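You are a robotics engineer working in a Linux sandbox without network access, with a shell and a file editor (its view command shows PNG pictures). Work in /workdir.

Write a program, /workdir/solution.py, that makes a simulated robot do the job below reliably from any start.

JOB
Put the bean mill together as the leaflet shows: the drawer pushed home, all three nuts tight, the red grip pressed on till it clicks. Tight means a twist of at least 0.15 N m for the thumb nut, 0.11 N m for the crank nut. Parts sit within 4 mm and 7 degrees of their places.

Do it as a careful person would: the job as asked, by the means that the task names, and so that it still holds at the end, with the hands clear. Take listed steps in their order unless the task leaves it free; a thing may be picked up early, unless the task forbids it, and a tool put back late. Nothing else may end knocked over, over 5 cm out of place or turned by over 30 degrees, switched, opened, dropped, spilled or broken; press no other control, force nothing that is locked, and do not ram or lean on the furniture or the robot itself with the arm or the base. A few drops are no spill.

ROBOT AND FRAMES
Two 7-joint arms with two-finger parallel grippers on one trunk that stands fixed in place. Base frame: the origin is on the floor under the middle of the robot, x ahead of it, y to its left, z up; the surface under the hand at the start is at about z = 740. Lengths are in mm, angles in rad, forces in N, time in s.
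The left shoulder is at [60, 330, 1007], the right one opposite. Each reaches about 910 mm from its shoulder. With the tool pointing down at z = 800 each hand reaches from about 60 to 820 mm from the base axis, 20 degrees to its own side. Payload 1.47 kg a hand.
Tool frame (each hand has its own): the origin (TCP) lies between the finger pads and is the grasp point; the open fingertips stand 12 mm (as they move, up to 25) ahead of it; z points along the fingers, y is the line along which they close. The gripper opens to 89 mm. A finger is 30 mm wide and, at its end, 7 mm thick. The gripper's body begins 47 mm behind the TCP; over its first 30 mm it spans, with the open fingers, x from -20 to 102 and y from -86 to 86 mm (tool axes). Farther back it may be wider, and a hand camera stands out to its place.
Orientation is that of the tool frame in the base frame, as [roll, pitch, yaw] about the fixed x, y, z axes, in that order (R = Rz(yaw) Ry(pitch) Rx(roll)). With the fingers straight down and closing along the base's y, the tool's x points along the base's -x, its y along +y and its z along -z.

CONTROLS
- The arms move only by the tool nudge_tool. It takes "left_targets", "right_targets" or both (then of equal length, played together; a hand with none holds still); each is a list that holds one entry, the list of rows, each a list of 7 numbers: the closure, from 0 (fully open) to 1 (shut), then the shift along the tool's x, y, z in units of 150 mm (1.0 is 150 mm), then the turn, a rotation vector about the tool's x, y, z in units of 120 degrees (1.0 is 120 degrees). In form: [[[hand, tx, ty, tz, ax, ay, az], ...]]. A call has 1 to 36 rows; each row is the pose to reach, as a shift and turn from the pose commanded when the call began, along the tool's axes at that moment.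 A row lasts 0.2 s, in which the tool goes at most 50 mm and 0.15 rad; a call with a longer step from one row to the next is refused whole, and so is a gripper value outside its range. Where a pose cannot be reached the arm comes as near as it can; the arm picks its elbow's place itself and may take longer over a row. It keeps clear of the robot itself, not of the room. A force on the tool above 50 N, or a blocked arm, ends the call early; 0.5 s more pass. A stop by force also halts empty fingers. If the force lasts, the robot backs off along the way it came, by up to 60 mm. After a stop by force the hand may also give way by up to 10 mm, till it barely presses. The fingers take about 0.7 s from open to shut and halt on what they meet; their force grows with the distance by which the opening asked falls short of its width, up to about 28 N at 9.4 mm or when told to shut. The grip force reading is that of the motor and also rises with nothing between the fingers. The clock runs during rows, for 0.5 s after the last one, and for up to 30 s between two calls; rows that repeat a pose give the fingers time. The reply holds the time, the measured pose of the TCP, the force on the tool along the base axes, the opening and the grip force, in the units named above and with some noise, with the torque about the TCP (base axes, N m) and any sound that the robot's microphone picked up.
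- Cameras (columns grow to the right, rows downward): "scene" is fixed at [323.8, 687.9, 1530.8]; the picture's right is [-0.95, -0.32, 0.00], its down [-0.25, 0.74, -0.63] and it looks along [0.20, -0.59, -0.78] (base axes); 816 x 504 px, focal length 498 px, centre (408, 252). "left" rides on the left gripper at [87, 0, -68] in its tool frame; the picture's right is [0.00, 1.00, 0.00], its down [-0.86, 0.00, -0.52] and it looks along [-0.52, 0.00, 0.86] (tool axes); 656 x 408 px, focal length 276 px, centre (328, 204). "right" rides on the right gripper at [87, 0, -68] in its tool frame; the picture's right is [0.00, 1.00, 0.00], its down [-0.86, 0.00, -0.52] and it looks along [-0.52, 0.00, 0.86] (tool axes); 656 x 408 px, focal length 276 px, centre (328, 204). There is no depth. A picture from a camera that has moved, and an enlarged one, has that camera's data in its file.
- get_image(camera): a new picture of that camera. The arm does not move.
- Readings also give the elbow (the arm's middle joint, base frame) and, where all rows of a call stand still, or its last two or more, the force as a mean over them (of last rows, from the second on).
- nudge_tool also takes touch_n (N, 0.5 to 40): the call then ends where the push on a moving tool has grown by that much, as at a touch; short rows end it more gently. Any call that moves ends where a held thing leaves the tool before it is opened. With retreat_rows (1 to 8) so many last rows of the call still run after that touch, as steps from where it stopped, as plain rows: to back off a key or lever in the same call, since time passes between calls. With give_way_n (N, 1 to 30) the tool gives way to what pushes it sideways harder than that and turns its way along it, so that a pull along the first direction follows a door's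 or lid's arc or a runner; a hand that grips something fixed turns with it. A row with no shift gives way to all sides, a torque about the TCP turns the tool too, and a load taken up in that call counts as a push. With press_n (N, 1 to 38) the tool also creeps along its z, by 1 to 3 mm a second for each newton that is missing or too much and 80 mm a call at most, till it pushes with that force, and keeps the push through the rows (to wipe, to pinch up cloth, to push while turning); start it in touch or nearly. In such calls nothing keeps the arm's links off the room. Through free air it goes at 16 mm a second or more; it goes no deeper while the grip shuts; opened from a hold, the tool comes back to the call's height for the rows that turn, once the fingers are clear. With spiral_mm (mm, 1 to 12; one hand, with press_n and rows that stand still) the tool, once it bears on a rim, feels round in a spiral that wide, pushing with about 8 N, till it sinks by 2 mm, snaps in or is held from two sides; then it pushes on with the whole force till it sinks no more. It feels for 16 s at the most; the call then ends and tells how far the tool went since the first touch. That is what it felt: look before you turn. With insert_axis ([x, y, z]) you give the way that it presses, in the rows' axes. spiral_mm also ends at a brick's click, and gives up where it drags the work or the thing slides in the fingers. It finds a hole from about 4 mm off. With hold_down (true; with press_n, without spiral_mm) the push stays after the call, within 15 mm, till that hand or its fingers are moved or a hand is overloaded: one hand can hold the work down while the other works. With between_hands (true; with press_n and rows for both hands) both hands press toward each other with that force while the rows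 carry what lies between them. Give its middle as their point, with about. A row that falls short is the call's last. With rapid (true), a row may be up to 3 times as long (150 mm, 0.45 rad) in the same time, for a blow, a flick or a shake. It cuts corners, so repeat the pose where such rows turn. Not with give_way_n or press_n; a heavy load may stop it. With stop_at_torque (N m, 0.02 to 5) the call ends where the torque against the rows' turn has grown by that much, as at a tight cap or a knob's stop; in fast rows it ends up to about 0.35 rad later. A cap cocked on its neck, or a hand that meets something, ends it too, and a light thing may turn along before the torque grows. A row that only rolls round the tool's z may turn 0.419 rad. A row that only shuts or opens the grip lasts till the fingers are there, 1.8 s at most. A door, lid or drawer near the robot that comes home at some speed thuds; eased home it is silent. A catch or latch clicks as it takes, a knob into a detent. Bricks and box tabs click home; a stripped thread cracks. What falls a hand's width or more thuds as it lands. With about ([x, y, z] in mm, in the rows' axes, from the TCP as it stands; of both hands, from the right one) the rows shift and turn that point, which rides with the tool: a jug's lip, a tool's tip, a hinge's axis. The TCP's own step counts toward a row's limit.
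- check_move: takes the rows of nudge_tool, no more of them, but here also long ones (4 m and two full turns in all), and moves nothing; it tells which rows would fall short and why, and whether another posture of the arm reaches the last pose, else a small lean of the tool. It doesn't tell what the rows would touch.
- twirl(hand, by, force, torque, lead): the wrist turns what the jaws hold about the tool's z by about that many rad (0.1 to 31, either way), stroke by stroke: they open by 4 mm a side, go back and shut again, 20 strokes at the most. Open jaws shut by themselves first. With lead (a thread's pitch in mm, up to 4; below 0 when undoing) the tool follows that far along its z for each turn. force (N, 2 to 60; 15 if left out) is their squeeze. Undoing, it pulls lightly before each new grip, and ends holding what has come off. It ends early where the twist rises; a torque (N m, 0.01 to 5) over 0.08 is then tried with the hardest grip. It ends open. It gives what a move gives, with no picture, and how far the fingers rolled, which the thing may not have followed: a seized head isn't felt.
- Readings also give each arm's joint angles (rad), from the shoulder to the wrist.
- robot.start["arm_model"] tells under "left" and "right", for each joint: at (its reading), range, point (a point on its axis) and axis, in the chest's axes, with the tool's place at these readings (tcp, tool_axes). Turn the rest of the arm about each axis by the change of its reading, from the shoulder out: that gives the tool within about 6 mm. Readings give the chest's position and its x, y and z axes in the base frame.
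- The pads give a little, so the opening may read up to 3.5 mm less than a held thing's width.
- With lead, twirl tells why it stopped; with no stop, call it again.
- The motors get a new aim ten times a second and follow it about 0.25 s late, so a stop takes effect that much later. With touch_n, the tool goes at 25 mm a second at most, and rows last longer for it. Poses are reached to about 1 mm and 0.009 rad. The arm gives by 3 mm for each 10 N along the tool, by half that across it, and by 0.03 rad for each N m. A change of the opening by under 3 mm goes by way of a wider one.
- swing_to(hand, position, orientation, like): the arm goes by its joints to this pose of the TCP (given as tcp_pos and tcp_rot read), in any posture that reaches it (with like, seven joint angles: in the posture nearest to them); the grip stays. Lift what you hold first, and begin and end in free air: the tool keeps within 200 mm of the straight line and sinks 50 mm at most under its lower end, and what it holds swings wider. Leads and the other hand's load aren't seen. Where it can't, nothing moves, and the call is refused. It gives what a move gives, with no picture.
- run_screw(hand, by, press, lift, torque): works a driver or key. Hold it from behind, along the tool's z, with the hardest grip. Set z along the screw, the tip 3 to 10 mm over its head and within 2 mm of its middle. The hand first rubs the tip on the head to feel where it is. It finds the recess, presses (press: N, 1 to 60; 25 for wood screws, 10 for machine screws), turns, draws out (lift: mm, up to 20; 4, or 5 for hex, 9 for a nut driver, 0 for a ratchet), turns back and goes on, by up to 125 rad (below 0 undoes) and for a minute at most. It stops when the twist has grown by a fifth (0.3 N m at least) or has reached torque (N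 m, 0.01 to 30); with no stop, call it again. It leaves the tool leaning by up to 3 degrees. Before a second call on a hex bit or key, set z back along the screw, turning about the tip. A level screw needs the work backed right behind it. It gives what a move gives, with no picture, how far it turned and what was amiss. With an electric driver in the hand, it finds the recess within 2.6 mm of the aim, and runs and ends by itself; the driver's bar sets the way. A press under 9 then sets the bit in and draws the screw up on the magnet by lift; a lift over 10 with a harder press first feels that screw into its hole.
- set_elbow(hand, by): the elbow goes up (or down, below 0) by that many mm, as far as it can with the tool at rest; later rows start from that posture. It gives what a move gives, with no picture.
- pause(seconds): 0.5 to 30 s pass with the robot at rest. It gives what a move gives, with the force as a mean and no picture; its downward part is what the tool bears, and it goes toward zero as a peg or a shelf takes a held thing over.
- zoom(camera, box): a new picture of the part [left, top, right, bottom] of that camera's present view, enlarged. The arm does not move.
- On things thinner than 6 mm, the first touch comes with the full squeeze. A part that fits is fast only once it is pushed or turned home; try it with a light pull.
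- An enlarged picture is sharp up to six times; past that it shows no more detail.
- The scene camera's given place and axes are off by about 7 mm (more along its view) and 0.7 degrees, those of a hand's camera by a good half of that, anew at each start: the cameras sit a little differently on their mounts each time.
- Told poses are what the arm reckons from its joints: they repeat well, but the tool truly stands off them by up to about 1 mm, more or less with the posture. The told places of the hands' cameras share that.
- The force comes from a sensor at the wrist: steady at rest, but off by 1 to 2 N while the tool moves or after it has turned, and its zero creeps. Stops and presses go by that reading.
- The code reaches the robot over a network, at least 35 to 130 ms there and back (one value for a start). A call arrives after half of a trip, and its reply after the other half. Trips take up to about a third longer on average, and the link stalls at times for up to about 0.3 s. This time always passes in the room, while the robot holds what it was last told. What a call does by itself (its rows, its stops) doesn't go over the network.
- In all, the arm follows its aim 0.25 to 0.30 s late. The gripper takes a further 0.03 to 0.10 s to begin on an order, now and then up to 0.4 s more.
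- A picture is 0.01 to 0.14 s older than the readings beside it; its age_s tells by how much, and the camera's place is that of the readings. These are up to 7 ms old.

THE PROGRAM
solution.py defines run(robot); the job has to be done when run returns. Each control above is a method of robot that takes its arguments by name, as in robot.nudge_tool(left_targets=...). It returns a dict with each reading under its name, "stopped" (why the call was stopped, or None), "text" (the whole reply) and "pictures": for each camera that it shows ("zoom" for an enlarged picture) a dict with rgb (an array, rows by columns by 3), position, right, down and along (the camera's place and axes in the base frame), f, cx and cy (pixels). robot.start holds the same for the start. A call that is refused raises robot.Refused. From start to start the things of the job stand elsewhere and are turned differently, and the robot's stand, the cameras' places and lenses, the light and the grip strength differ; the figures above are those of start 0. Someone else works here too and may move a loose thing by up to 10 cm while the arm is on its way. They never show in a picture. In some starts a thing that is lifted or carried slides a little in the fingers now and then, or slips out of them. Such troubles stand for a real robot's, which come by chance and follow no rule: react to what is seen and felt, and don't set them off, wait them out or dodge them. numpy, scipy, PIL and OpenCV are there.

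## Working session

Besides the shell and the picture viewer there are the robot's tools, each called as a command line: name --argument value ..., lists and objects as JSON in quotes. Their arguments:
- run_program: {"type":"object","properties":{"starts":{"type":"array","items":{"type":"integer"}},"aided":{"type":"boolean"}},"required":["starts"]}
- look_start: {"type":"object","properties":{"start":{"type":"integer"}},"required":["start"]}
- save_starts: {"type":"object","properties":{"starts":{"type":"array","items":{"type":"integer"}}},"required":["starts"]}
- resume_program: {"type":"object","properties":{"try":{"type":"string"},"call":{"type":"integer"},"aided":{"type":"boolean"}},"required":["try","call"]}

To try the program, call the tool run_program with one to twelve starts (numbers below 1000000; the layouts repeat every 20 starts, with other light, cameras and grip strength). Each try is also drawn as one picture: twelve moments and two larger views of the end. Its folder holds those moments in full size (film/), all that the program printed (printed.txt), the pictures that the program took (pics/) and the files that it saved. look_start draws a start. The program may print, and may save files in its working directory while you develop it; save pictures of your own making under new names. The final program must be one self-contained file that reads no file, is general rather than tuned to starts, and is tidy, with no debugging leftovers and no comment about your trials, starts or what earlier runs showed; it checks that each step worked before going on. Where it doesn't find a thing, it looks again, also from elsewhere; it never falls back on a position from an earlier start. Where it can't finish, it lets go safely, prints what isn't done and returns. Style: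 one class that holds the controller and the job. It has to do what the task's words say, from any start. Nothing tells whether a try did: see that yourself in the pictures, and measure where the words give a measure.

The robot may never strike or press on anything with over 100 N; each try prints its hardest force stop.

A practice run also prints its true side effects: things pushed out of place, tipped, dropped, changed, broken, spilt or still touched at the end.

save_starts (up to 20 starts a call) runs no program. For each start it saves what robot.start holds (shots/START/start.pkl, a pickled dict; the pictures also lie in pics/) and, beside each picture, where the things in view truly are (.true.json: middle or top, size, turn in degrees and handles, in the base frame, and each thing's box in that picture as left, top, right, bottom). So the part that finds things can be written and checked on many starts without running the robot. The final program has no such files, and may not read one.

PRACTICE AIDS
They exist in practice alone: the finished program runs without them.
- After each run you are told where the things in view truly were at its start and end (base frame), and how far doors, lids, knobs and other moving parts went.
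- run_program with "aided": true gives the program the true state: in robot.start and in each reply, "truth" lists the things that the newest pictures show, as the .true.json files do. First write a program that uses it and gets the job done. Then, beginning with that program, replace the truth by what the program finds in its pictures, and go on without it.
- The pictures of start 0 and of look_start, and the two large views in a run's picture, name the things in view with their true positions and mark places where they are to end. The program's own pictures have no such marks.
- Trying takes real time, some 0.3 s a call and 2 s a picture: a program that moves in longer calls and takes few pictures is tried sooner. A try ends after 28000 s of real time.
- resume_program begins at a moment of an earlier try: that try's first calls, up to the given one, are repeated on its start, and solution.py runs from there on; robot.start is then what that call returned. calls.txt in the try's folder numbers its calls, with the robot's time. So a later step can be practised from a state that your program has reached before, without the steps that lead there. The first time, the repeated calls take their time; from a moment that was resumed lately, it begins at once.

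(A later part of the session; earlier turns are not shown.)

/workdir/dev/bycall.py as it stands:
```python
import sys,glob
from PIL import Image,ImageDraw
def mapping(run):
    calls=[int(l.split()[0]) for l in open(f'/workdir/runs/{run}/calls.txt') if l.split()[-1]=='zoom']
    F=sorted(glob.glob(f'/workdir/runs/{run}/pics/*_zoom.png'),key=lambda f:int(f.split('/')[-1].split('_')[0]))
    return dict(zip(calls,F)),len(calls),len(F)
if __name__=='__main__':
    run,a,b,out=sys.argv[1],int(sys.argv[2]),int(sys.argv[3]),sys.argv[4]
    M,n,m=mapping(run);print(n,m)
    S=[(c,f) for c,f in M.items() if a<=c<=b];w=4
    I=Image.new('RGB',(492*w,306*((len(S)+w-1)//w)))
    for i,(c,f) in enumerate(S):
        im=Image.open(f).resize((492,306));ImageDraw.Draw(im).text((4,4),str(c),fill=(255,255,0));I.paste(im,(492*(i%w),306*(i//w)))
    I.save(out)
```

View /tmp/a.png

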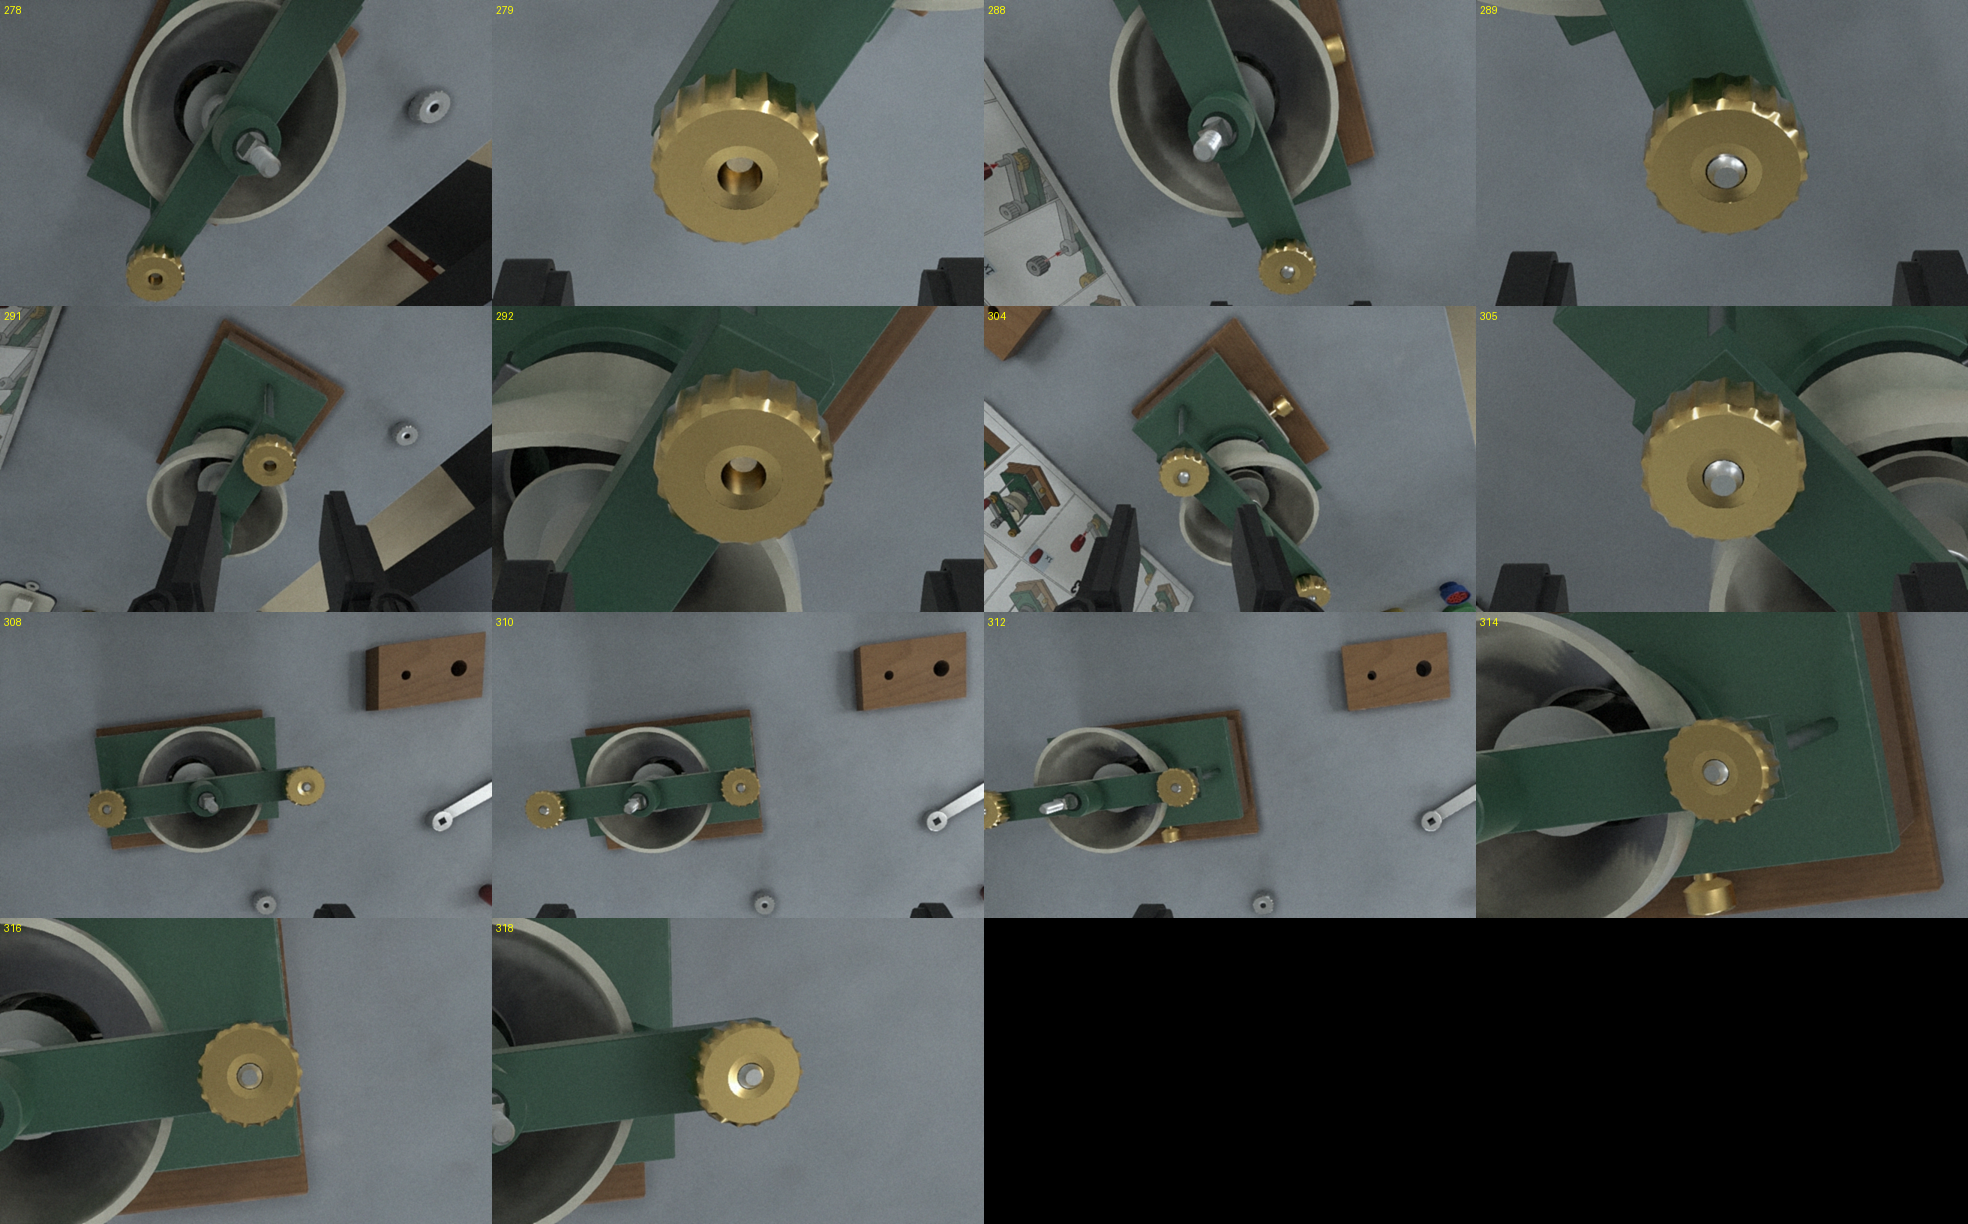

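View /tmp/b.png

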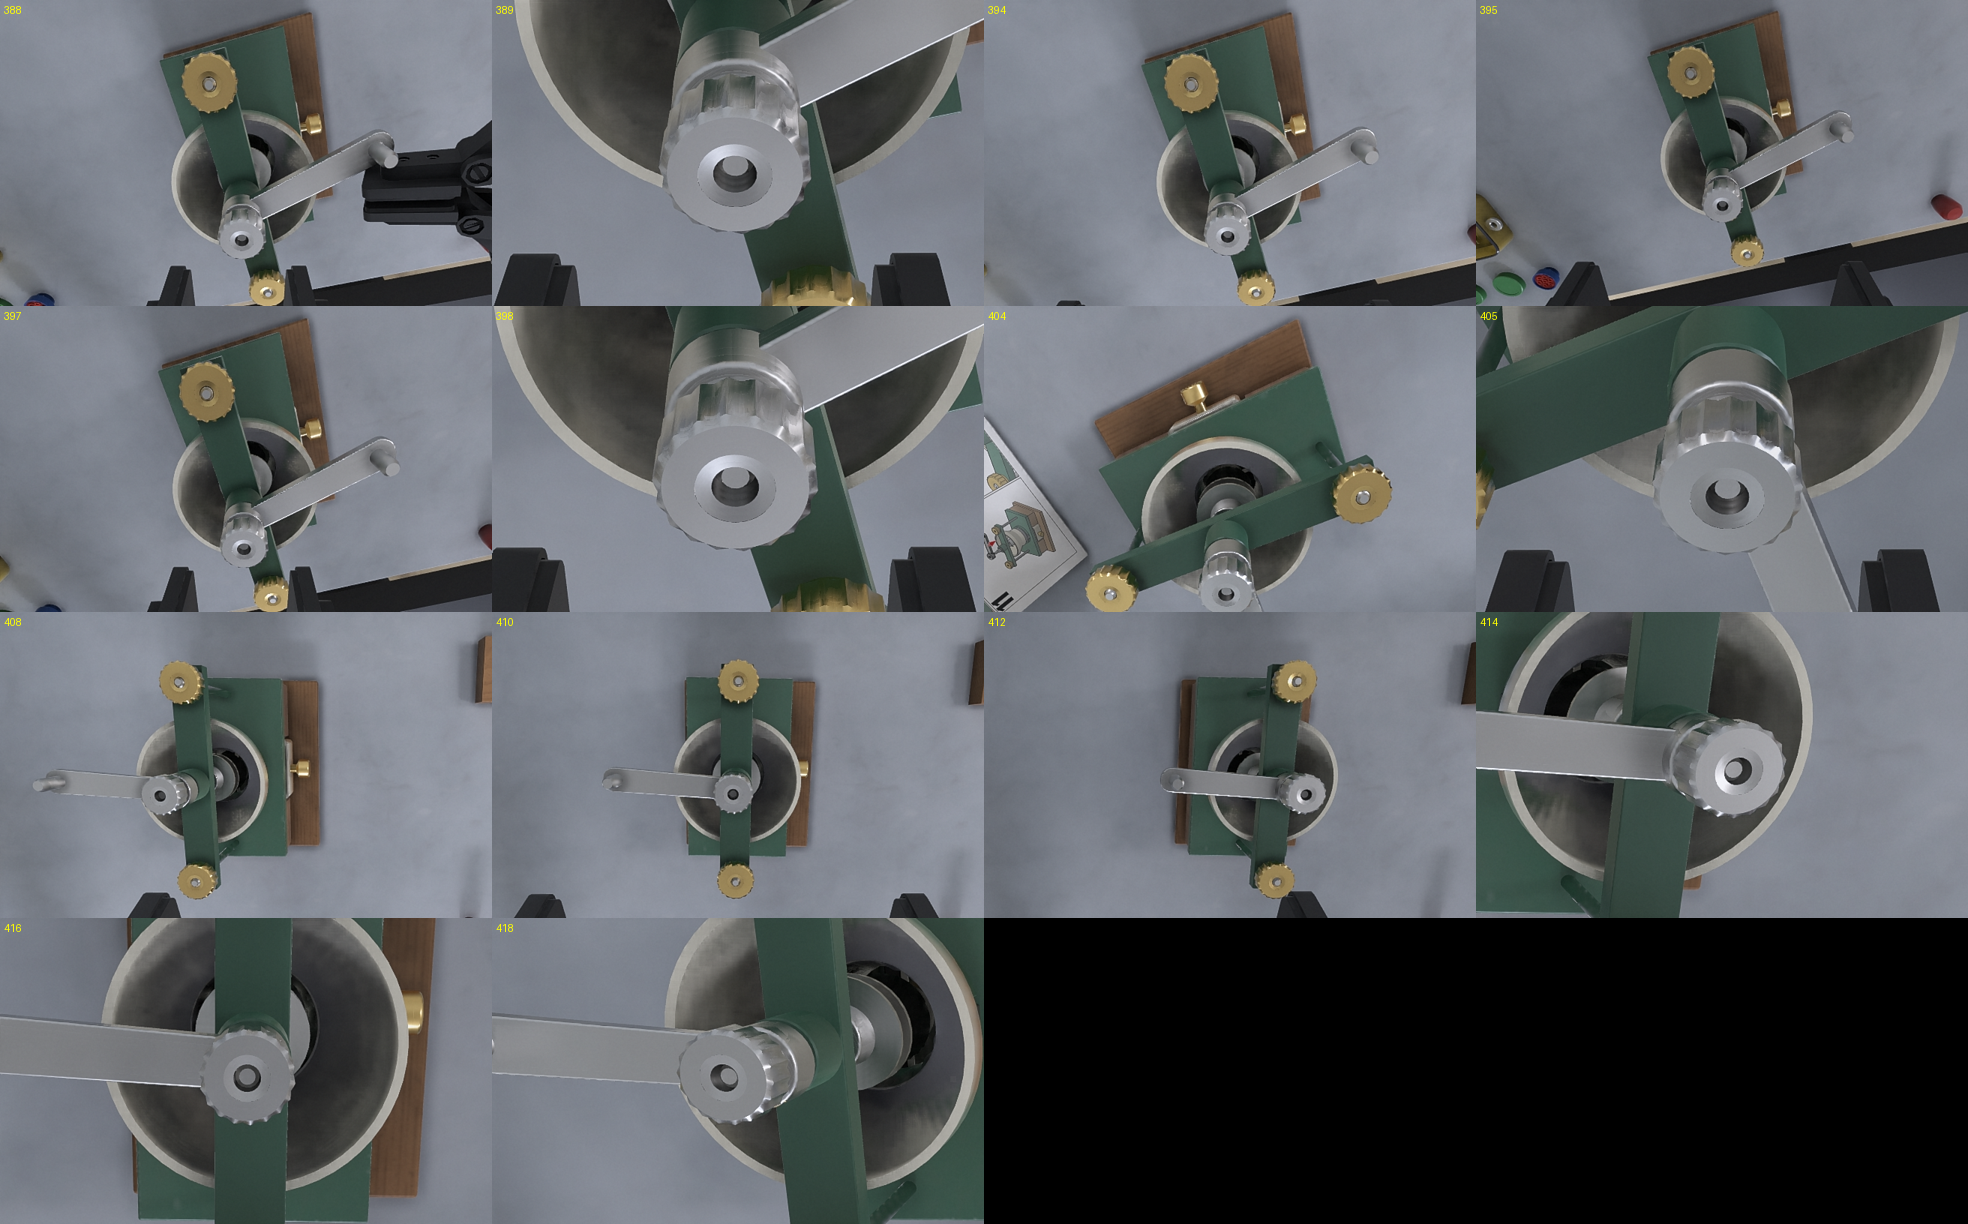

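```bash
cd /workdir && cat > solution.py <<'E'
def run(robot):
    s=robot.start
    hand='left' if s['left_tcp_pos'][2]<s['right_tcp_pos'][2] else 'right'
    print(hand,s[hand+'_tcp_pos'],s[hand+'_joint angles'])
    turned=0
    for k in range(8):
        r=robot.twirl(hand=hand,by=min(60-turned,30) if turned<59.9 else 20,lead=1,torque=0.25)
        turned+=max(r['fingers rolled'],0.5)
        print(r['time_s'],r[hand+'_tcp_pos'],r[hand+'_wrist_force'],r['fingers rolled'],r['stopped'],r[hand+'_joint angles'],[l for l in r['text'].split('\n') if not l.startswith(('left','right','chest','time_s'))])
        if 'torque' in (r['stopped'] or ''): break
E
awk '{printf "%s %s %s; ", $1,$2,substr($4,1,4)}' runs/031_start112/calls.txt | cut -c1-2600; echo; echo; sed -n '285,345p' runs/031_start119/calls.txt | awk '{printf "%s %s %s; ", $1,$2,substr($4,1,4)}'
```

```text
1 3.1 nudg; 2 6.2 nudg; 3 10.6 swin; 4 14.8 swin; 5 18.6 nudg; 6 18.7 zoom; 7 18.8 zoom; 8 25.6 nudg; 9 29.0 nudg; 10 29.1 zoom; 11 29.3 zoom; 12 35.8 nudg; 13 35.9 zoom; 14 36.1 zoom; 15 38.6 nudg; 16 38.7 zoom; 17 38.9 zoom; 18 41.5 nudg; 19 41.6 zoom; 20 41.8 zoom; 21 45.1 nudg; 22 45.3 zoom; 23 45.4 zoom; 24 48.0 nudg; 25 48.1 zoom; 26 48.3 zoom; 27 50.8 nudg; 28 51.0 zoom; 29 51.1 zoom; 30 55.5 nudg; 31 58.8 nudg; 32 59.0 zoom; 33 59.1 zoom; 34 61.6 nudg; 35 63.2 set_; 36 63.3 zoom; 37 63.5 zoom; 38 66.0 nudg; 39 66.2 zoom; 40 66.3 zoom; 41 100.4 nudg; 42 104.9 nudg; 43 105.0 zoom; 44 106.1 nudg; 45 107.7 nudg; 46 109.6 nudg; 47 111.5 nudg; 48 117.9 nudg; 49 118.1 zoom; 50 118.4 zoom; 51 127.5 nudg; 52 130.4 nudg; 53 130.6 zoom; 54 138.0 nudg; 55 139.1 nudg; 56 140.1 nudg; 57 141.2 nudg; 58 142.4 nudg; 59 143.3 nudg; 60 143.4 zoom; 61 150.9 nudg; 62 152.0 nudg; 63 153.1 nudg; 64 154.2 nudg; 65 155.2 nudg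; 66 156.4 nudg; 67 157.2 nudg; 68 157.4 zoom; 69 163.8 nudg; 70 164.9 nudg; 71 166.1 nudg; 72 167.1 nudg; 73 168.2 nudg; 74 169.4 nudg; 75 170.3 nudg; 76 170.4 zoom; 77 178.1 nudg; 78 179.2 nudg; 79 180.9 nudg; 80 182.0 nudg; 81 183.9 nudg; 82 189.1 nudg; 83 189.2 zoom; 84 195.7 nudg; 85 196.8 nudg; 86 197.8 nudg; 87 198.9 nudg; 88 200.0 nudg; 89 201.7 nudg; 90 203.1 nudg; 91 204.4 nudg; 92 205.9 nudg; 93 209.5 nudg; 94 209.6 zoom; 95 212.0 nudg; 96 212.1 zoom; 97 214.4 nudg; 98 214.6 zoom; 99 222.8 nudg; 100 222.9 zoom; 101 225.3 nudg; 102 225.4 zoom; 103 227.8 nudg; 104 227.9 zoom; 105 259.6 nudg; 106 259.7 zoom; 107 262.1 nudg; 108 262.2 zoom; 109 264.6 nudg; 110 264.7 zoom; 111 270.5 nudg; 112 270.6 zoom; 113 271.6 nudg; 114 273.3 nudg; 115 275.2 nudg; 116 277.1 nudg; 117 282.4 nudg; 118 282.5 zoom; 119 282.8 zoom; 120 292.7 nudg; 121 295.8 nudg; 122 295.9 zoom; 123 303.2 nudg; 124 304.3 nudg; 125 305.4 nudg; 126 309.2 nudg; 127 310.7 nudg; 128 312.0 nudg; 129 313.3 nudg; 130 316.3 nudg; 131 319.0 nudg; 132 321.9 nudg; 133 325.2 nudg; 134 327.1 nudg; 135 328.6 nudg; 136 328.7 zoom; 137 329.2 zoom; 138 336.1 nudg; 139 341.9 nudg; 140 342.0 zoom; 141 343.0 nudg; 142 344.4 nudg; 143 345.7 nudg; 144 347.6 nudg; 145 350.6 nudg; 146 350.7 zoom; 147 351.1 zoom; 148 353.4 nudg; 149 353.6 zoom; 150 353.8 zoom; 151 356.5 nudg; 152 357.6 nudg; 153 359.6 nudg; 154 363.2 nudg; 155 364.5 nudg; 156 365.8 nudg; 157 365.9 zoom; 158 372.8 nudg; 159 378.8 nudg; 160 380.1 nudg; 161 380.3 zoom; 162 388.1 nudg; 163 389.4 nudg; 164 396.0 nudg; 165 396.1 zoom; 166 397.7 nudg; 167 399.1 nudg; 168 401.0 nudg; 169 402.9 nudg; 170 407.1 nudg; 171 407.3 zoom; 172 407.6 zoom


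285 891.3 zoom; 286 891.6 zoom; 287 894.4 nudg; 288 910.7 twir; 289 912.1 nudg; 290 914.0 nudg; 291 914.0 zoom; 292 914.4 zoom; 293 919.2 nudg; 294 925.9 nudg; 295 926.0 zoom; 296 927.7 nudg; 297 930.3 nudg; 298 931.5 nudg; 299 932.7 nudg; 300 933.7 nudg; 301 938.4 nudg; 302 938.5 zoom; 303 940.8 nudg; 304 941.0 zoom; 305 943.2 nudg; 306 943.3 zoom; 307 950.3 nudg; 308 950.4 zoom; 309 951.5 nudg; 310 953.3 nudg; 311 954.8 nudg; 312 956.0 nudg; 313 957.0 nudg; 314 961.8 nudg; 315 961.8 zoom; 316 964.1 nudg; 317 964.2 zoom; 318 966.5 nudg; 319 966.6 zoom; 320 973.5 nudg; 321 973.6 zoom; 322 974.7 nudg; 323 976.5 nudg; 324 977.9 nudg; 325 979.8 nudg; 326 984.3 nudg; 327 984.4 zoom; 328 984.6 zoom; 329 986.7 nudg; 330 986.9 zoom; 331 987.8 zoom; 332 995.2 nudg; 333 996.2 nudg; 334 1001.0 nudg; 335 1002.2 nudg; 336 1003.6 nudg; 337 1003.7 zoom; 338 1010.0 nudg; 339 1016.7 nudg; 340 1016.8 zoom; 341 1017.7 nudg; 342 1019.1 nudg; 343 1020.5 nudg; 344 1022.4 nudg; 345 1027.0 nudg; 
```

resume_program --try "031_start121" --call 296

```text
start 121: the program ran to its end; ended at 961 s after 4 calls; force stops 0; side effects: none; picture: runs/032_start121/film.png
truly, at the start (base frame, mm): mill stand middle [539.0, 118.0, 823.0], turned -83.0 degrees; meal drawer middle [600.0, 310.0, 756.0], turned 5.0 degrees; bearing bush middle [560.0, -81.0, 750.0], turned 7.0 degrees; mill spindle middle [644.0, -92.0, 817.0], turned -83.0 degrees; cone burr middle [374.0, 292.0, 754.0], turned 60.0 degrees; ring burr middle [490.0, 286.0, 753.0], turned 124.0 degrees; feed auger middle [650.0, 183.0, 756.0], turned 173.0 degrees; bean hopper middle [699.0, 438.0, 769.0], turned -168.0 degrees; bearing bridge middle [516.0, -22.0, 755.0], turned -180.0 degrees; mill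 crank middle [516.0, -191.0, 752.0], turned -57.0 degrees; thumb nut middle [682.0, 49.0, 747.0], turned -146.0 degrees; thumb nut middle [384.0, 176.0, 747.0], turned -125.0 degrees; crank nut middle [422.0, 66.0, 748.0], turned -68.0 degrees; crank grip middle [410.0, -234.0, 757.0], turned -55.0 degrees; spindle block middle [647.0, -116.0, 752.0], turned -83.0 degrees; chilli dish middle [403.0, 540.0, 750.0], turned 90.0 degrees
truly, at the end (base frame, mm): mill stand middle [539.0, 118.0, 823.0], turned -83.0 degrees; meal drawer middle [534.0, 117.0, 771.0], turned -83.0 degrees; bearing bush middle [549.0, 119.0, 800.0], turned 15.0 degrees; mill spindle middle [549.0, 119.0, 864.0], turned -83.0 degrees; cone burr middle [549.0, 119.0, 825.0], turned 5.0 degrees; ring burr middle [549.0, 118.0, 815.0], turned 95.0 degrees; feed auger middle [549.0, 119.0, 855.0], turned 94.0 degrees; bean hopper middle [550.0, 119.0, 851.0], turned -68.0 degrees; bearing bridge middle [549.0, 119.0, 895.0], turned 97.0 degrees; mill crank middle [516.0, -191.0, 752.0], turned -57.0 degrees; thumb nut middle [557.0, 51.0, 897.0], turned 126.0 degrees; thumb nut middle [541.0, 186.0, 898.0], turned 9.0 degrees; crank nut middle [401.0, 23.0, 748.0], turned -69.0 degrees; crank grip middle [410.0, -234.0, 757.0], turned -55.0 degrees; spindle block middle [647.0, -116.0, 752.0], turned -83.0 degrees; mill leaflet middle [826.0, 121.0, 873.0], turned -90.0 degrees
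left [556.9, 51.3, 925.6] [0.291, 0.377, 0.258, 1.684, -0.108, 1.094, -0.347]
799.1 [556.1, 51.5, 922.7] [1.6, -1.7, -0.1] 18.5 None [-0.068, 0.45, 0.695, 1.691, -0.316, 1.11, -3.012] ['fingers rolled: 18.5', 'strokes: 7']
859.8 [556.3, 51.4, 920.5] [1.8, -1.6, -0.2] 15.708 None [-0.075, 0.452, 0.698, 1.696, -0.316, 1.101, -3.011] ['fingers rolled: 15.708', 'strokes: 6']
923.0 [556.8, 50.9, 920.7] [1.9, -1.3, -0.1] 10.472 None [-0.079, 0.456, 0.705, 1.695, -0.321, 1.101, -3.007] ['fingers rolled: 10.472', 'strokes: 7']
961.3 [556.2, 50.6, 920.6] [0.7, -0.2, -0.1] 4.224 the twist at the wrist rose to the torque asked for [0.113, 0.401, 0.466, 1.698, -0.19, 1.08, -1.599] ['fingers rolled: 4.224', 'strokes: 4', 'stopped: the twist at the wrist rose to the torque asked for']
```

```bash
cd /workdir; cat > solution.py <<'E'
def run(robot):
    hand='left'
    for by,t,f in [(30,.25,15),(14,.25,15),(8,.17,15),(5,.19,15),(5,.19,15),(5,.21,15),(5,.21,15),(5,.23,15),(5,.23,15),(5,.25,15),(5,.25,15),(5,.25,28),(5,.25,28),(5,.25,50),(5,.25,50),(5,.3,15),(5,.3,50),(5,.19,15),(5,.21,15)]:
        r=robot.twirl(hand=hand,by=by,lead=1,torque=t,force=f)
        print(by,t,f,'->',r['time_s'],r[hand+'_tcp_pos'][2],r['fingers rolled'],r['strokes'],(r['stopped'] or '')[:40])
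E
python3 dev/bycall.py 031_start112 43 137 /tmp/a.png; python3 dev/bycall.py 031_start119 294 331 /tmp/b.png
```

```text
150 150
138 138
```

resume_program --try "031_start121" --call 296

```text
start 121: the program ran to its end; ended at 1309 s after 19 calls; force stops 0; side effects: none; picture: runs/033_start121/film.png
truly, at the start (base frame, mm): mill stand middle [539.0, 118.0, 823.0], turned -83.0 degrees; meal drawer middle [600.0, 310.0, 756.0], turned 5.0 degrees; bearing bush middle [560.0, -81.0, 750.0], turned 7.0 degrees; mill spindle middle [644.0, -92.0, 817.0], turned -83.0 degrees; cone burr middle [374.0, 292.0, 754.0], turned 60.0 degrees; ring burr middle [490.0, 286.0, 753.0], turned 124.0 degrees; feed auger middle [650.0, 183.0, 756.0], turned 173.0 degrees; bean hopper middle [699.0, 438.0, 769.0], turned -168.0 degrees; bearing bridge middle [516.0, -22.0, 755.0], turned -180.0 degrees; mill crank middle [516.0, -191.0, 752.0], turned -57.0 degrees; thumb nut middle [682.0, 49.0, 747.0], turned -146.0 degrees; thumb nut middle [384.0, 176.0, 747.0], turned -125.0 degrees; crank nut middle [422.0, 66.0, 748.0], turned -68.0 degrees; crank grip middle [410.0, -234.0, 757.0], turned -55.0 degrees; spindle block middle [647.0, -116.0, 752.0], turned -83.0 degrees; chilli dish middle [403.0, 540.0, 750.0], turned 90.0 degrees
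truly, at the end (base frame, mm): mill stand middle [539.0, 117.0, 823.0], turned -84.0 degrees; mill spindle middle [549.0, 119.0, 864.0], turned -83.0 degrees; ring burr middle [549.0, 118.0, 815.0], turned 94.0 degrees; feed auger middle [549.0, 119.0, 855.0], turned 94.0 degrees; bean hopper middle [550.0, 118.0, 851.0], turned -68.0 degrees; bearing bridge middle [549.0, 119.0, 895.0], turned 97.0 degrees; thumb nut middle [557.0, 51.0, 897.0], turned 111.0 degrees; thumb nut middle [542.0, 186.0, 898.0], turned 9.0 degrees; crank nut middle [401.0, 23.0, 748.0], turned -69.0 degrees; crank grip middle [410.0, -234.0, 757.0], turned -55.0 degrees; spindle block middle [647.0, -116.0, 752.0], turned -83.0 degrees; mill leaflet middle [826.0, 121.0, 873.0], turned -90.0 degrees
30 0.25 15 -> 799.1 922.7 18.5 7 
14 0.25 15 -> 858.9 920.8 13.998 6 
8 0.17 15 -> 895.4 919.5 6.213 5 the twist at the wrist rose to the torqu
5 0.19 15 -> 907.4 919.3 0.017 2 the twist at the wrist rose to the torqu
5 0.19 15 -> 919.1 919.3 0.017 2 the twist at the wrist rose to the torqu
5 0.21 15 -> 931.0 919.3 0.017 2 the twist at the wrist rose to the torqu
5 0.21 15 -> 953.8 919.4 4.992 3 
5 0.23 15 -> 982.7 920.7 4.992 3 
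5 0.23 15 -> 1006.2 920.7 1.012 4 the twist at the wrist rose to the torqu
5 0.25 15 -> 1036.4 920.3 4.992 3 
5 0.25 15 -> 1066.2 920.6 4.992 3 
5 0.25 28 -> 1088.8 920.0 4.992 3 
5 0.25 28 -> 1127.8 920.0 4.992 4 
5 0.25 50 -> 1162.2 920.0 4.992 5 
5 0.25 50 -> 1194.7 920.4 4.992 3 
5 0.3 15 -> 1227.1 920.5 4.992 5 
5 0.3 50 -> 1259.0 921.0 4.992 3 
5 0.19 15 -> 1270.9 921.0 0.017 2 the twist at the wrist rose to the torqu
5 0.21 15 -> 1309.2 920.9 4.992 5
```

View /tmp/a.png

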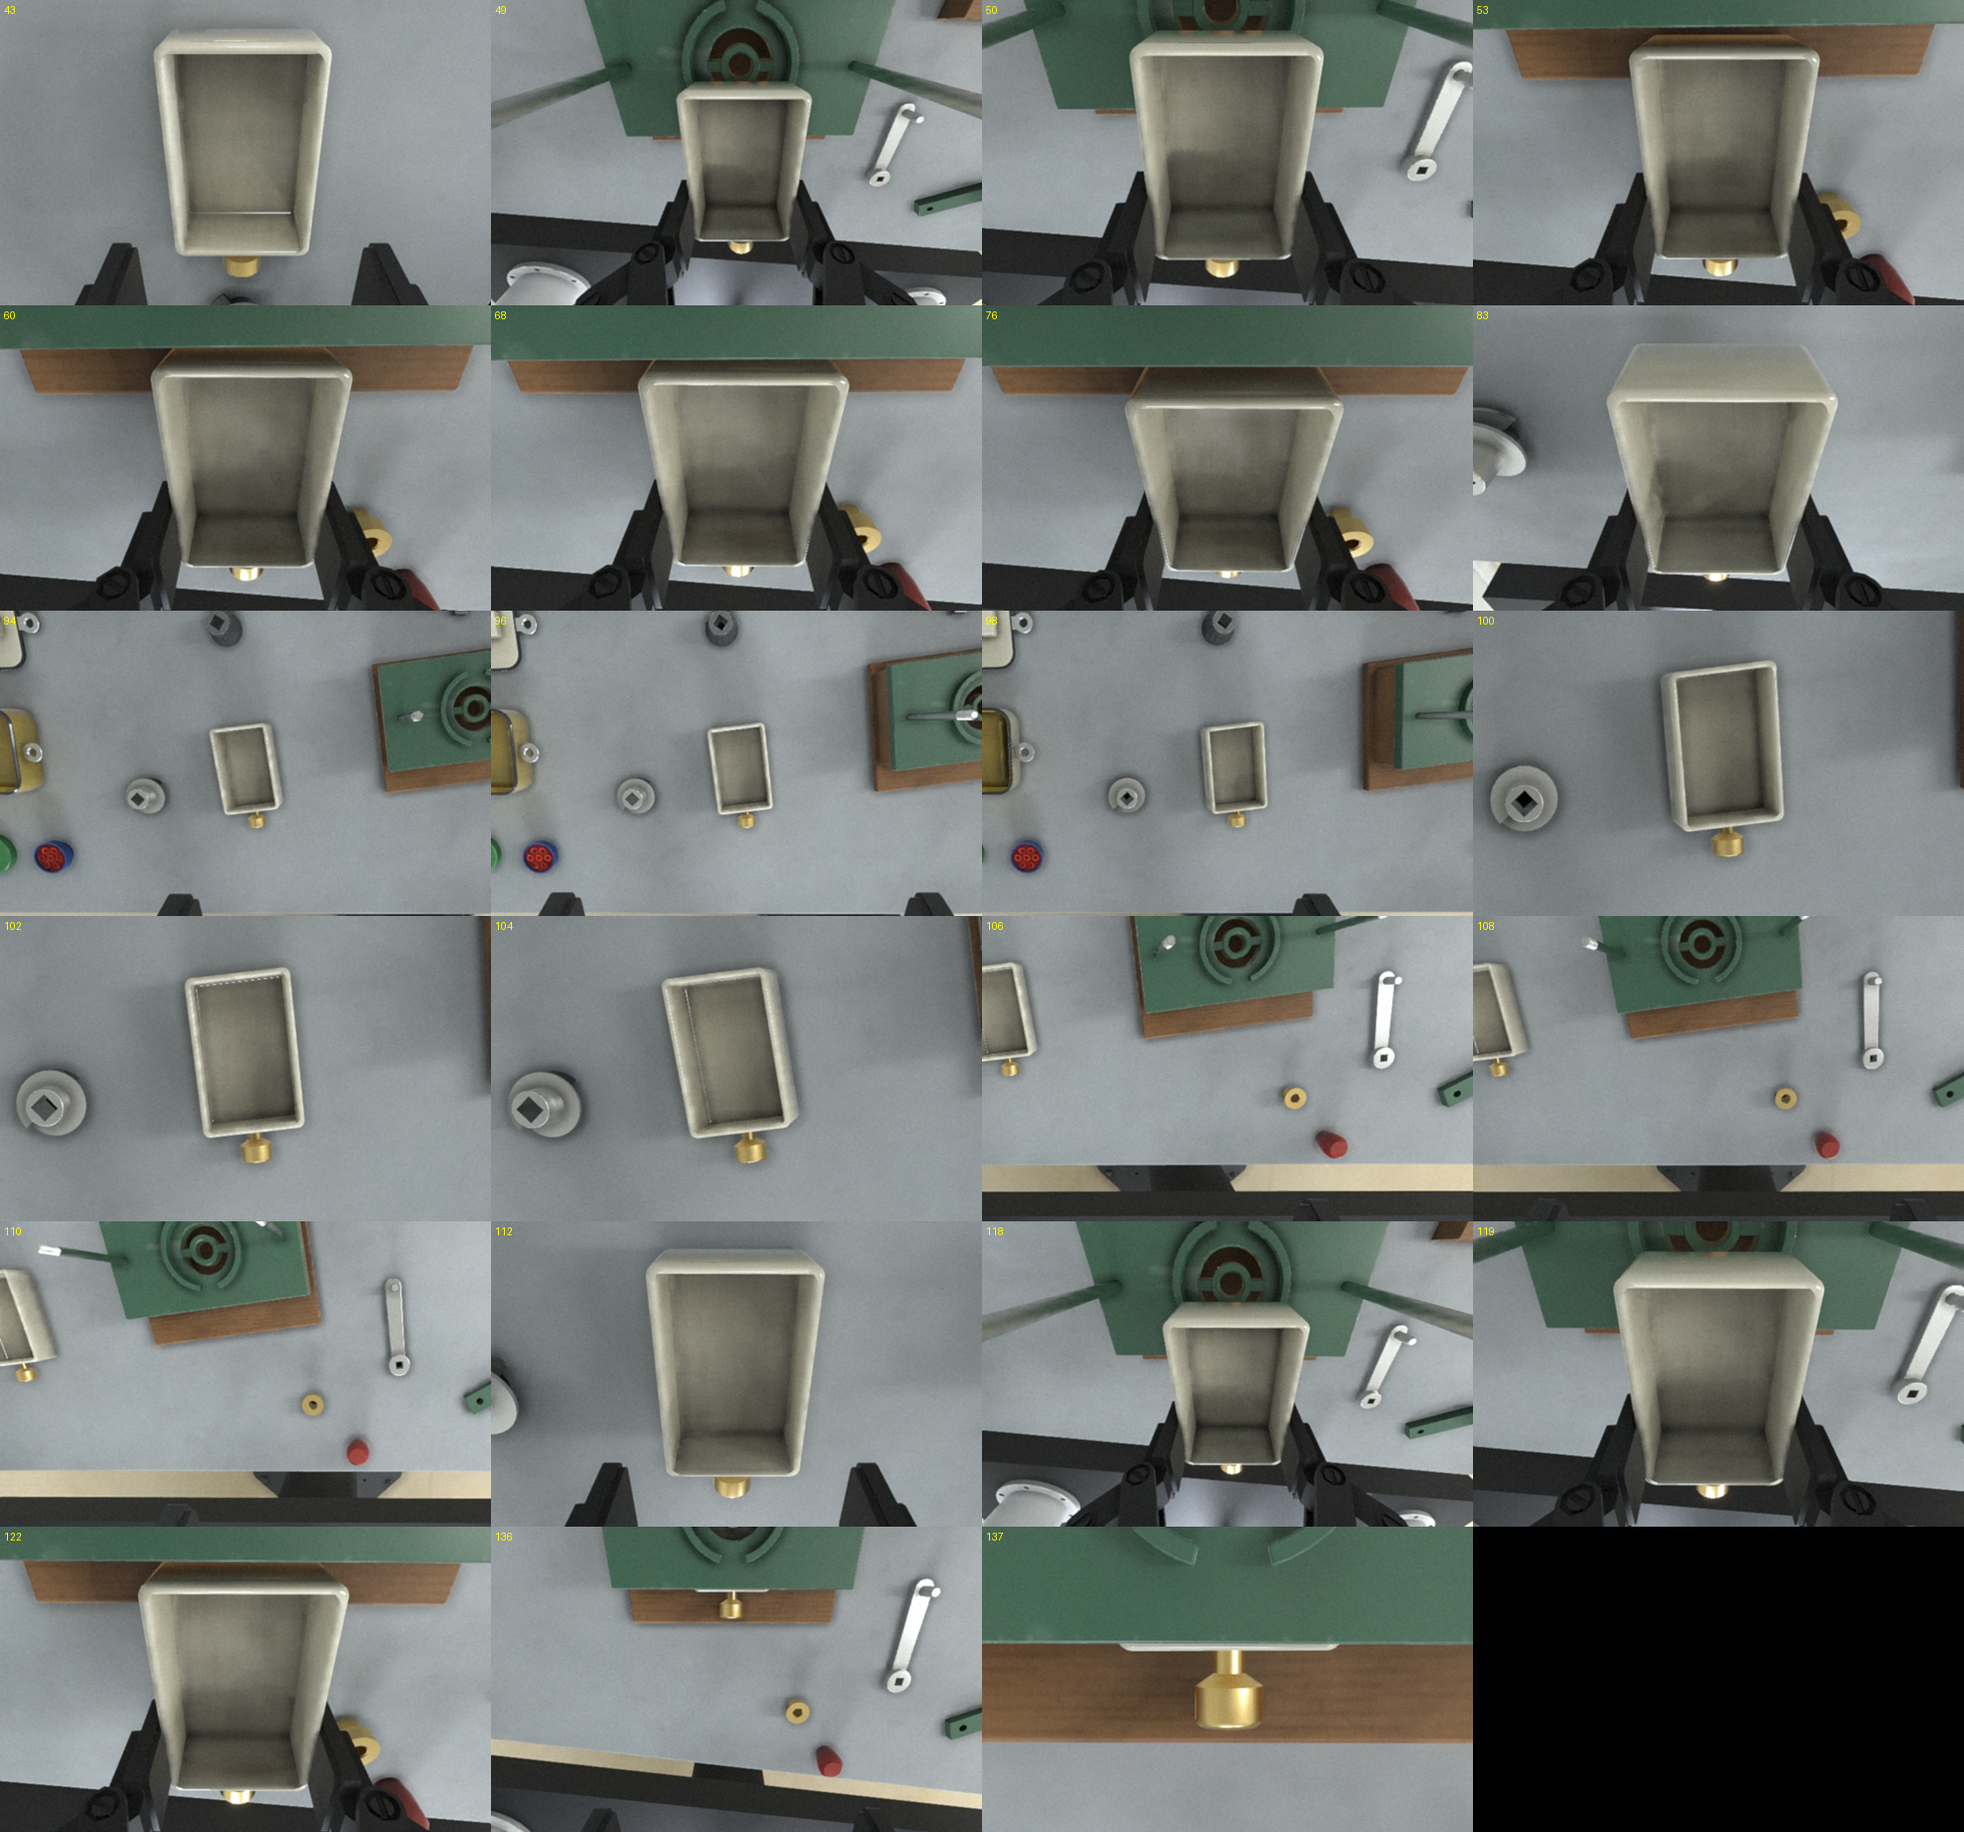

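View /tmp/b.png

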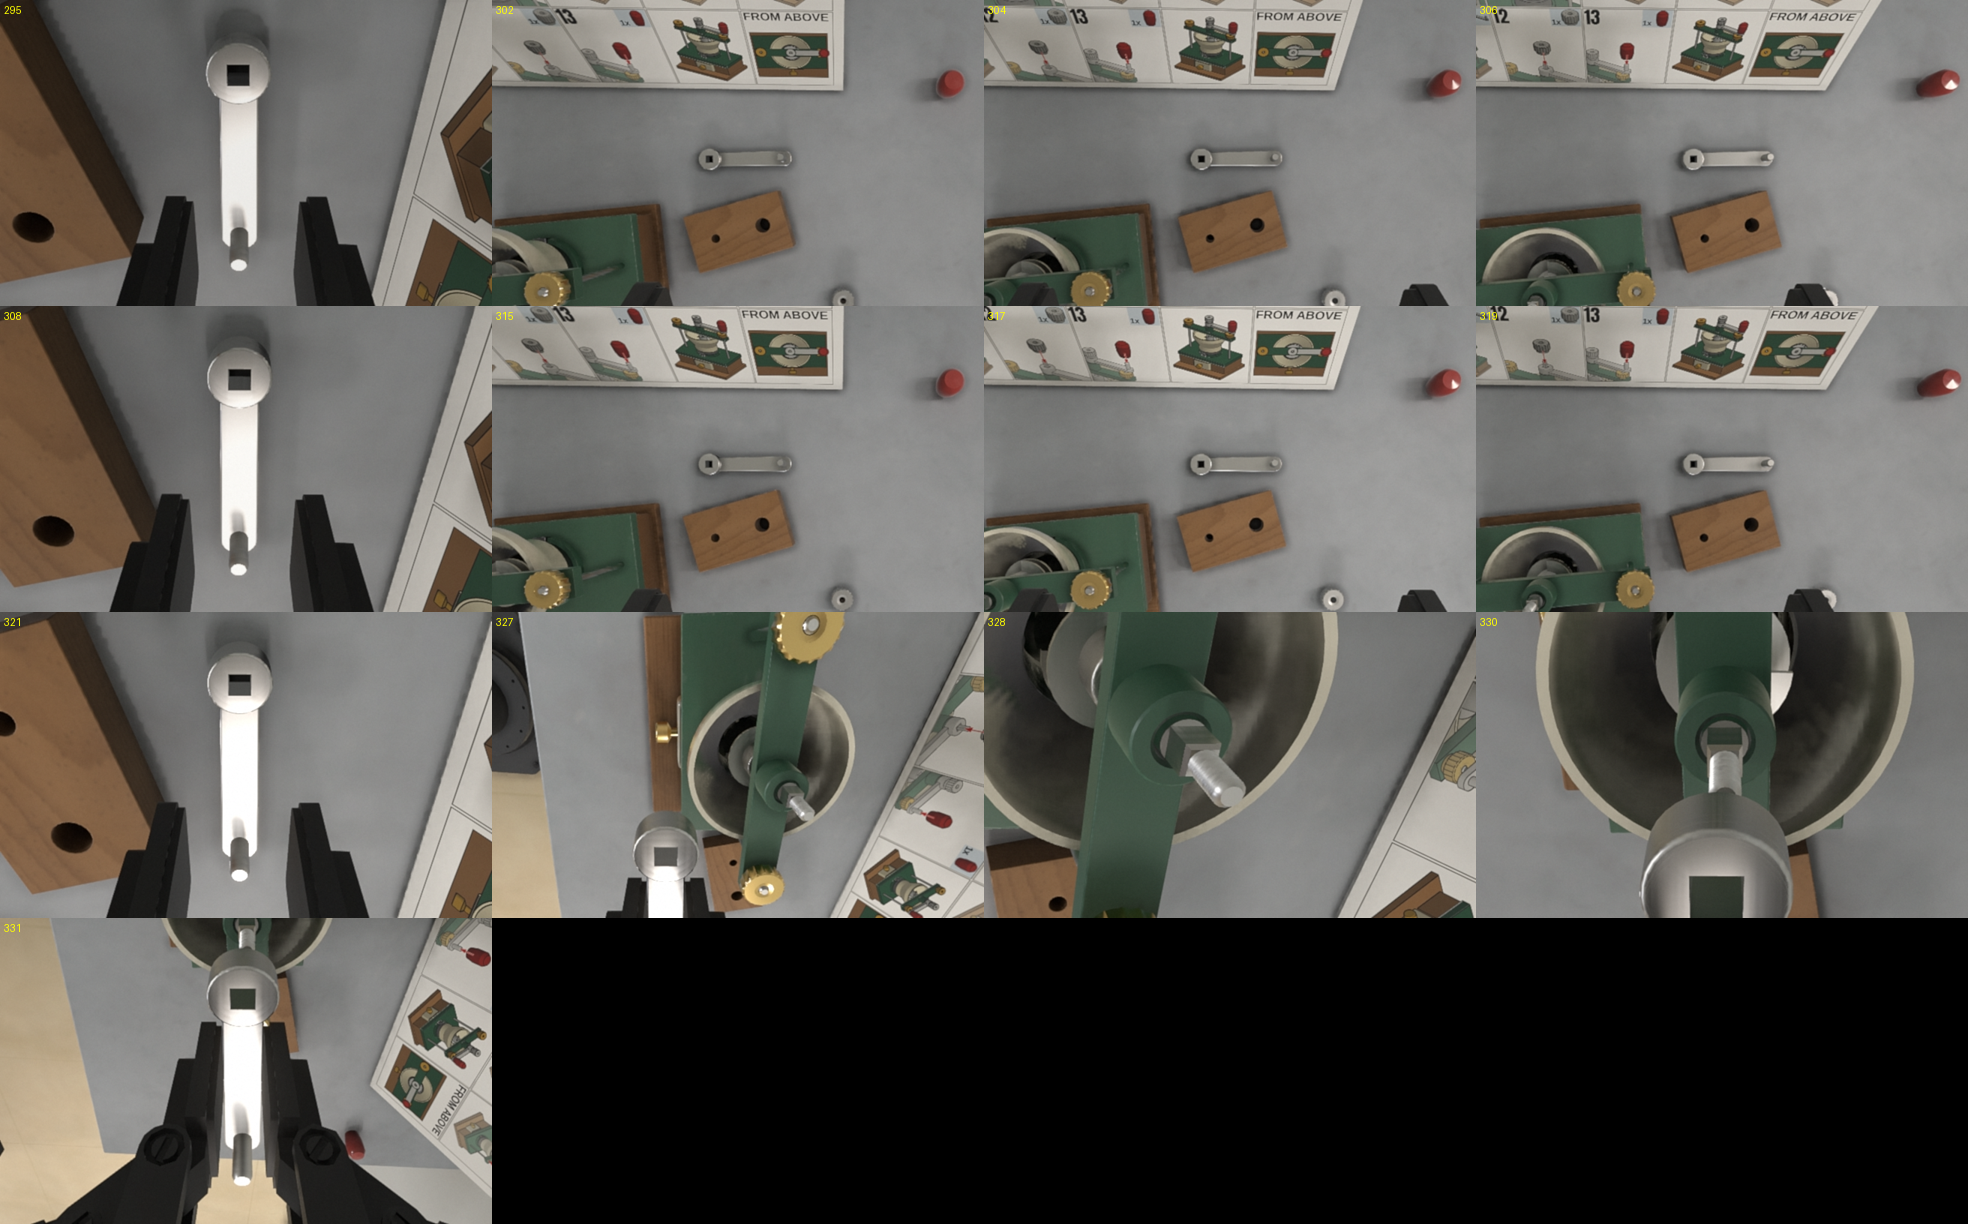

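```bash
cd /workdir; cat > solution.py <<'E'
import numpy as np
from scipy.spatial.transform import Rotation
def run(robot):
    s=robot.start
    h='left' if s['left_tcp_pos'][2]<s['right_tcp_pos'][2] else 'right'
    def show(t,r): print(t,r[h+'_tcp_pos'],r[h+'_tcp_rot'],r[h+'_gripper_width'],r[h+'_finger_force'],r[h+'_wrist_force'],r['stopped'])
    print(h,s[h+'_joint angles']);show('start',s)
    def go(r,c,dzs,**k):
        R=Rotation.from_euler('xyz',r[h+'_tcp_rot']).as_matrix()
        return robot.nudge_tool(**{h+'_targets':[[[c,*(R.T@[0,0,d]/150).tolist(),0,0,0] for d in dzs]]},**k)
    r=go(s,1,[0,0,0]);show('shut more',r)
    r=go(r,0.68,[0,0]);show('open',r)
    r=go(r,0.68,[3,6]);show('up',r)
    r=go(r,0.68,[-0.5*k for k in range(1,26)],touch_n=3);show('touch',r)
    r=go(r,0.68,[2,2]);show('up',r)
    r=go(r,1,[0,0]);show('shut',r)
E
```

```text
(no output)
```

resume_program --try "031_start119" --call 298

```text
start 119: the program ran to its end; ended at 940 s after 6 calls; force stops 0; side effects: none; picture: runs/034_start119/film.png
truly, at the start (base frame, mm): mill stand middle [554.0, 101.0, 823.0], turned -85.0 degrees; meal drawer middle [428.0, 92.0, 756.0], turned -176.0 degrees; bearing bush middle [703.0, 129.0, 750.0], turned -46.0 degrees; mill spindle middle [591.0, -43.0, 817.0], turned -73.0 degrees; cone burr middle [542.0, 237.0, 754.0], turned 158.0 degrees; ring burr middle [442.0, 303.0, 753.0], turned 81.0 degrees; feed auger middle [683.0, 280.0, 756.0], turned -124.0 degrees; bean hopper middle [859.0, 356.0, 769.0], turned -132.0 degrees; bearing bridge middle [466.0, -119.0, 755.0], turned 84.0 degrees; mill crank middle [683.0, -70.0, 752.0], turned -90.0 degrees; thumb nut middle [569.0, -236.0, 747.0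], turned 35.0 degrees; thumb nut middle [631.0, -276.0, 747.0], turned 30.0 degrees; crank nut middle [526.0, -172.0, 748.0], turned 179.0 degrees; crank grip middle [750.0, -281.0, 757.0], turned 148.0 degrees; spindle block middle [598.0, -66.0, 752.0], turned -73.0 degrees; chilli dish middle [453.0, 490.0, 750.0], turned 90.0 degrees
truly, at the end (base frame, mm): mill stand middle [554.0, 101.0, 823.0], turned -84.0 degrees; meal drawer middle [549.0, 100.0, 771.0], turned -84.0 degrees; bearing bush middle [564.0, 102.0, 800.0], turned -25.0 degrees; mill spindle middle [565.0, 102.0, 864.0], turned -85.0 degrees; cone burr middle [565.0, 102.0, 825.0], turned -175.0 degrees; ring burr middle [564.0, 101.0, 815.0], turned 96.0 degrees; feed auger middle [564.0, 102.0, 855.0], turned -177.0 degrees; bean hopper middle [565.0, 102.0, 851.0], turned -101.0 degrees; bearing bridge middle [565.0, 101.0, 895.0], turned 96.0 degrees; mill crank middle [666.0, -70.0, 752.0], turned -89.0 degrees; thumb nut middle [557.0, 169.0, 898.0], turned 96.0 degrees; thumb nut middle [571.0, 34.0, 897.0], turned -29.0 degrees; crank nut middle [526.0, -172.0, 748.0], turned 179.0 degrees; crank grip middle [750.0, -281.0, 757.0], turned 148.0 degrees; spindle block middle [598.0, -65.0, 752.0], turned -74.0 degrees; mill leaflet middle [845.0, 37.0, 873.0], turned -91.0 degrees
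right [0.342, 0.953, 0.106, 1.19, -0.106, 1.004, -1.108]
start [679.7, -61.6, 768.9] [3.138, 0.002, 1.571] 0.0 21.8 [-0.9, -0.1, 4.3] None
shut more [679.7, -61.6, 768.8] [3.14, 0.002, 1.571] 0.0 22.3 [-0.1, 0.0, 3.5] None
open [680.5, -61.4, 769.7] [3.138, 0.0, 1.569] 27.9 0.0 [0.7, 0.4, 4.6] None
up [679.4, -62.3, 773.0] [3.14, 0.002, 1.569] 27.9 0.1 [0.1, -0.1, -0.1] None
touch [679.6, -62.0, 769.9] [3.14, 0.0, 1.571] 27.9 0.4 [-0.2, 0.2, 1.2] stopped in row 11 (right hand): the force on the tool changed by as much as was asked; the commanded pose now lies on the row's line, as far along as the tool got
up [679.5, -62.1, 771.9] [3.14, 0.002, 1.571] 27.9 0.1 [-0.3, 0.1, 0.1] None
shut [679.5, -62.1, 771.9] [3.14, 0.002, 1.571] 0.0 22.9 [-0.1, 0.1, -0.1] None
```

```bash
cd /workdir; cat > solution.py <<'E'
import numpy as np
from scipy.spatial.transform import Rotation
def run(robot):
    s=robot.start;h='right'
    def show(t,r): print(t,r[h+'_tcp_pos'],r[h+'_gripper_width'],r[h+'_wrist_force'],(r['stopped'] or '')[:18])
    def go(r,c,dzs,dx=0,**k):
        R=Rotation.from_euler('xyz',r[h+'_tcp_rot']).as_matrix()
        return robot.nudge_tool(**{h+'_targets':[[[c,*(R.T@[dx,0,d]/150).tolist(),0,0,0] for d in dzs]]},**k)
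    r=go(s,1,[10,20,26]);r=go(r,.68,[0,0])
    for z,feel in ((767.1,1),(767.1,1),(767.1,0),(767.6,0),(768.1,0)):
        r=go(r,.68,np.linspace(0,z-r[h+'_tcp_pos'][2],7)[1:],touch_n=6);show(f'down {z}',r)
        robot.zoom(camera=h,box=[228,150,428,274+40])
        if feel: r=go(r,.68,[-.5*k for k in range(1,9)],touch_n=3);show('  feel',r)
        r=go(r,1,[0,0]);show('  shut',r)
        if r[h+'_gripper_width']>5: r=go(r,.68,[0,0]);r=go(r,.68,[10,20,28])
        else: r=go(r,1,[10,20,28]);r=go(r,.68,[0,0])
E
```

```text
(no output)
```

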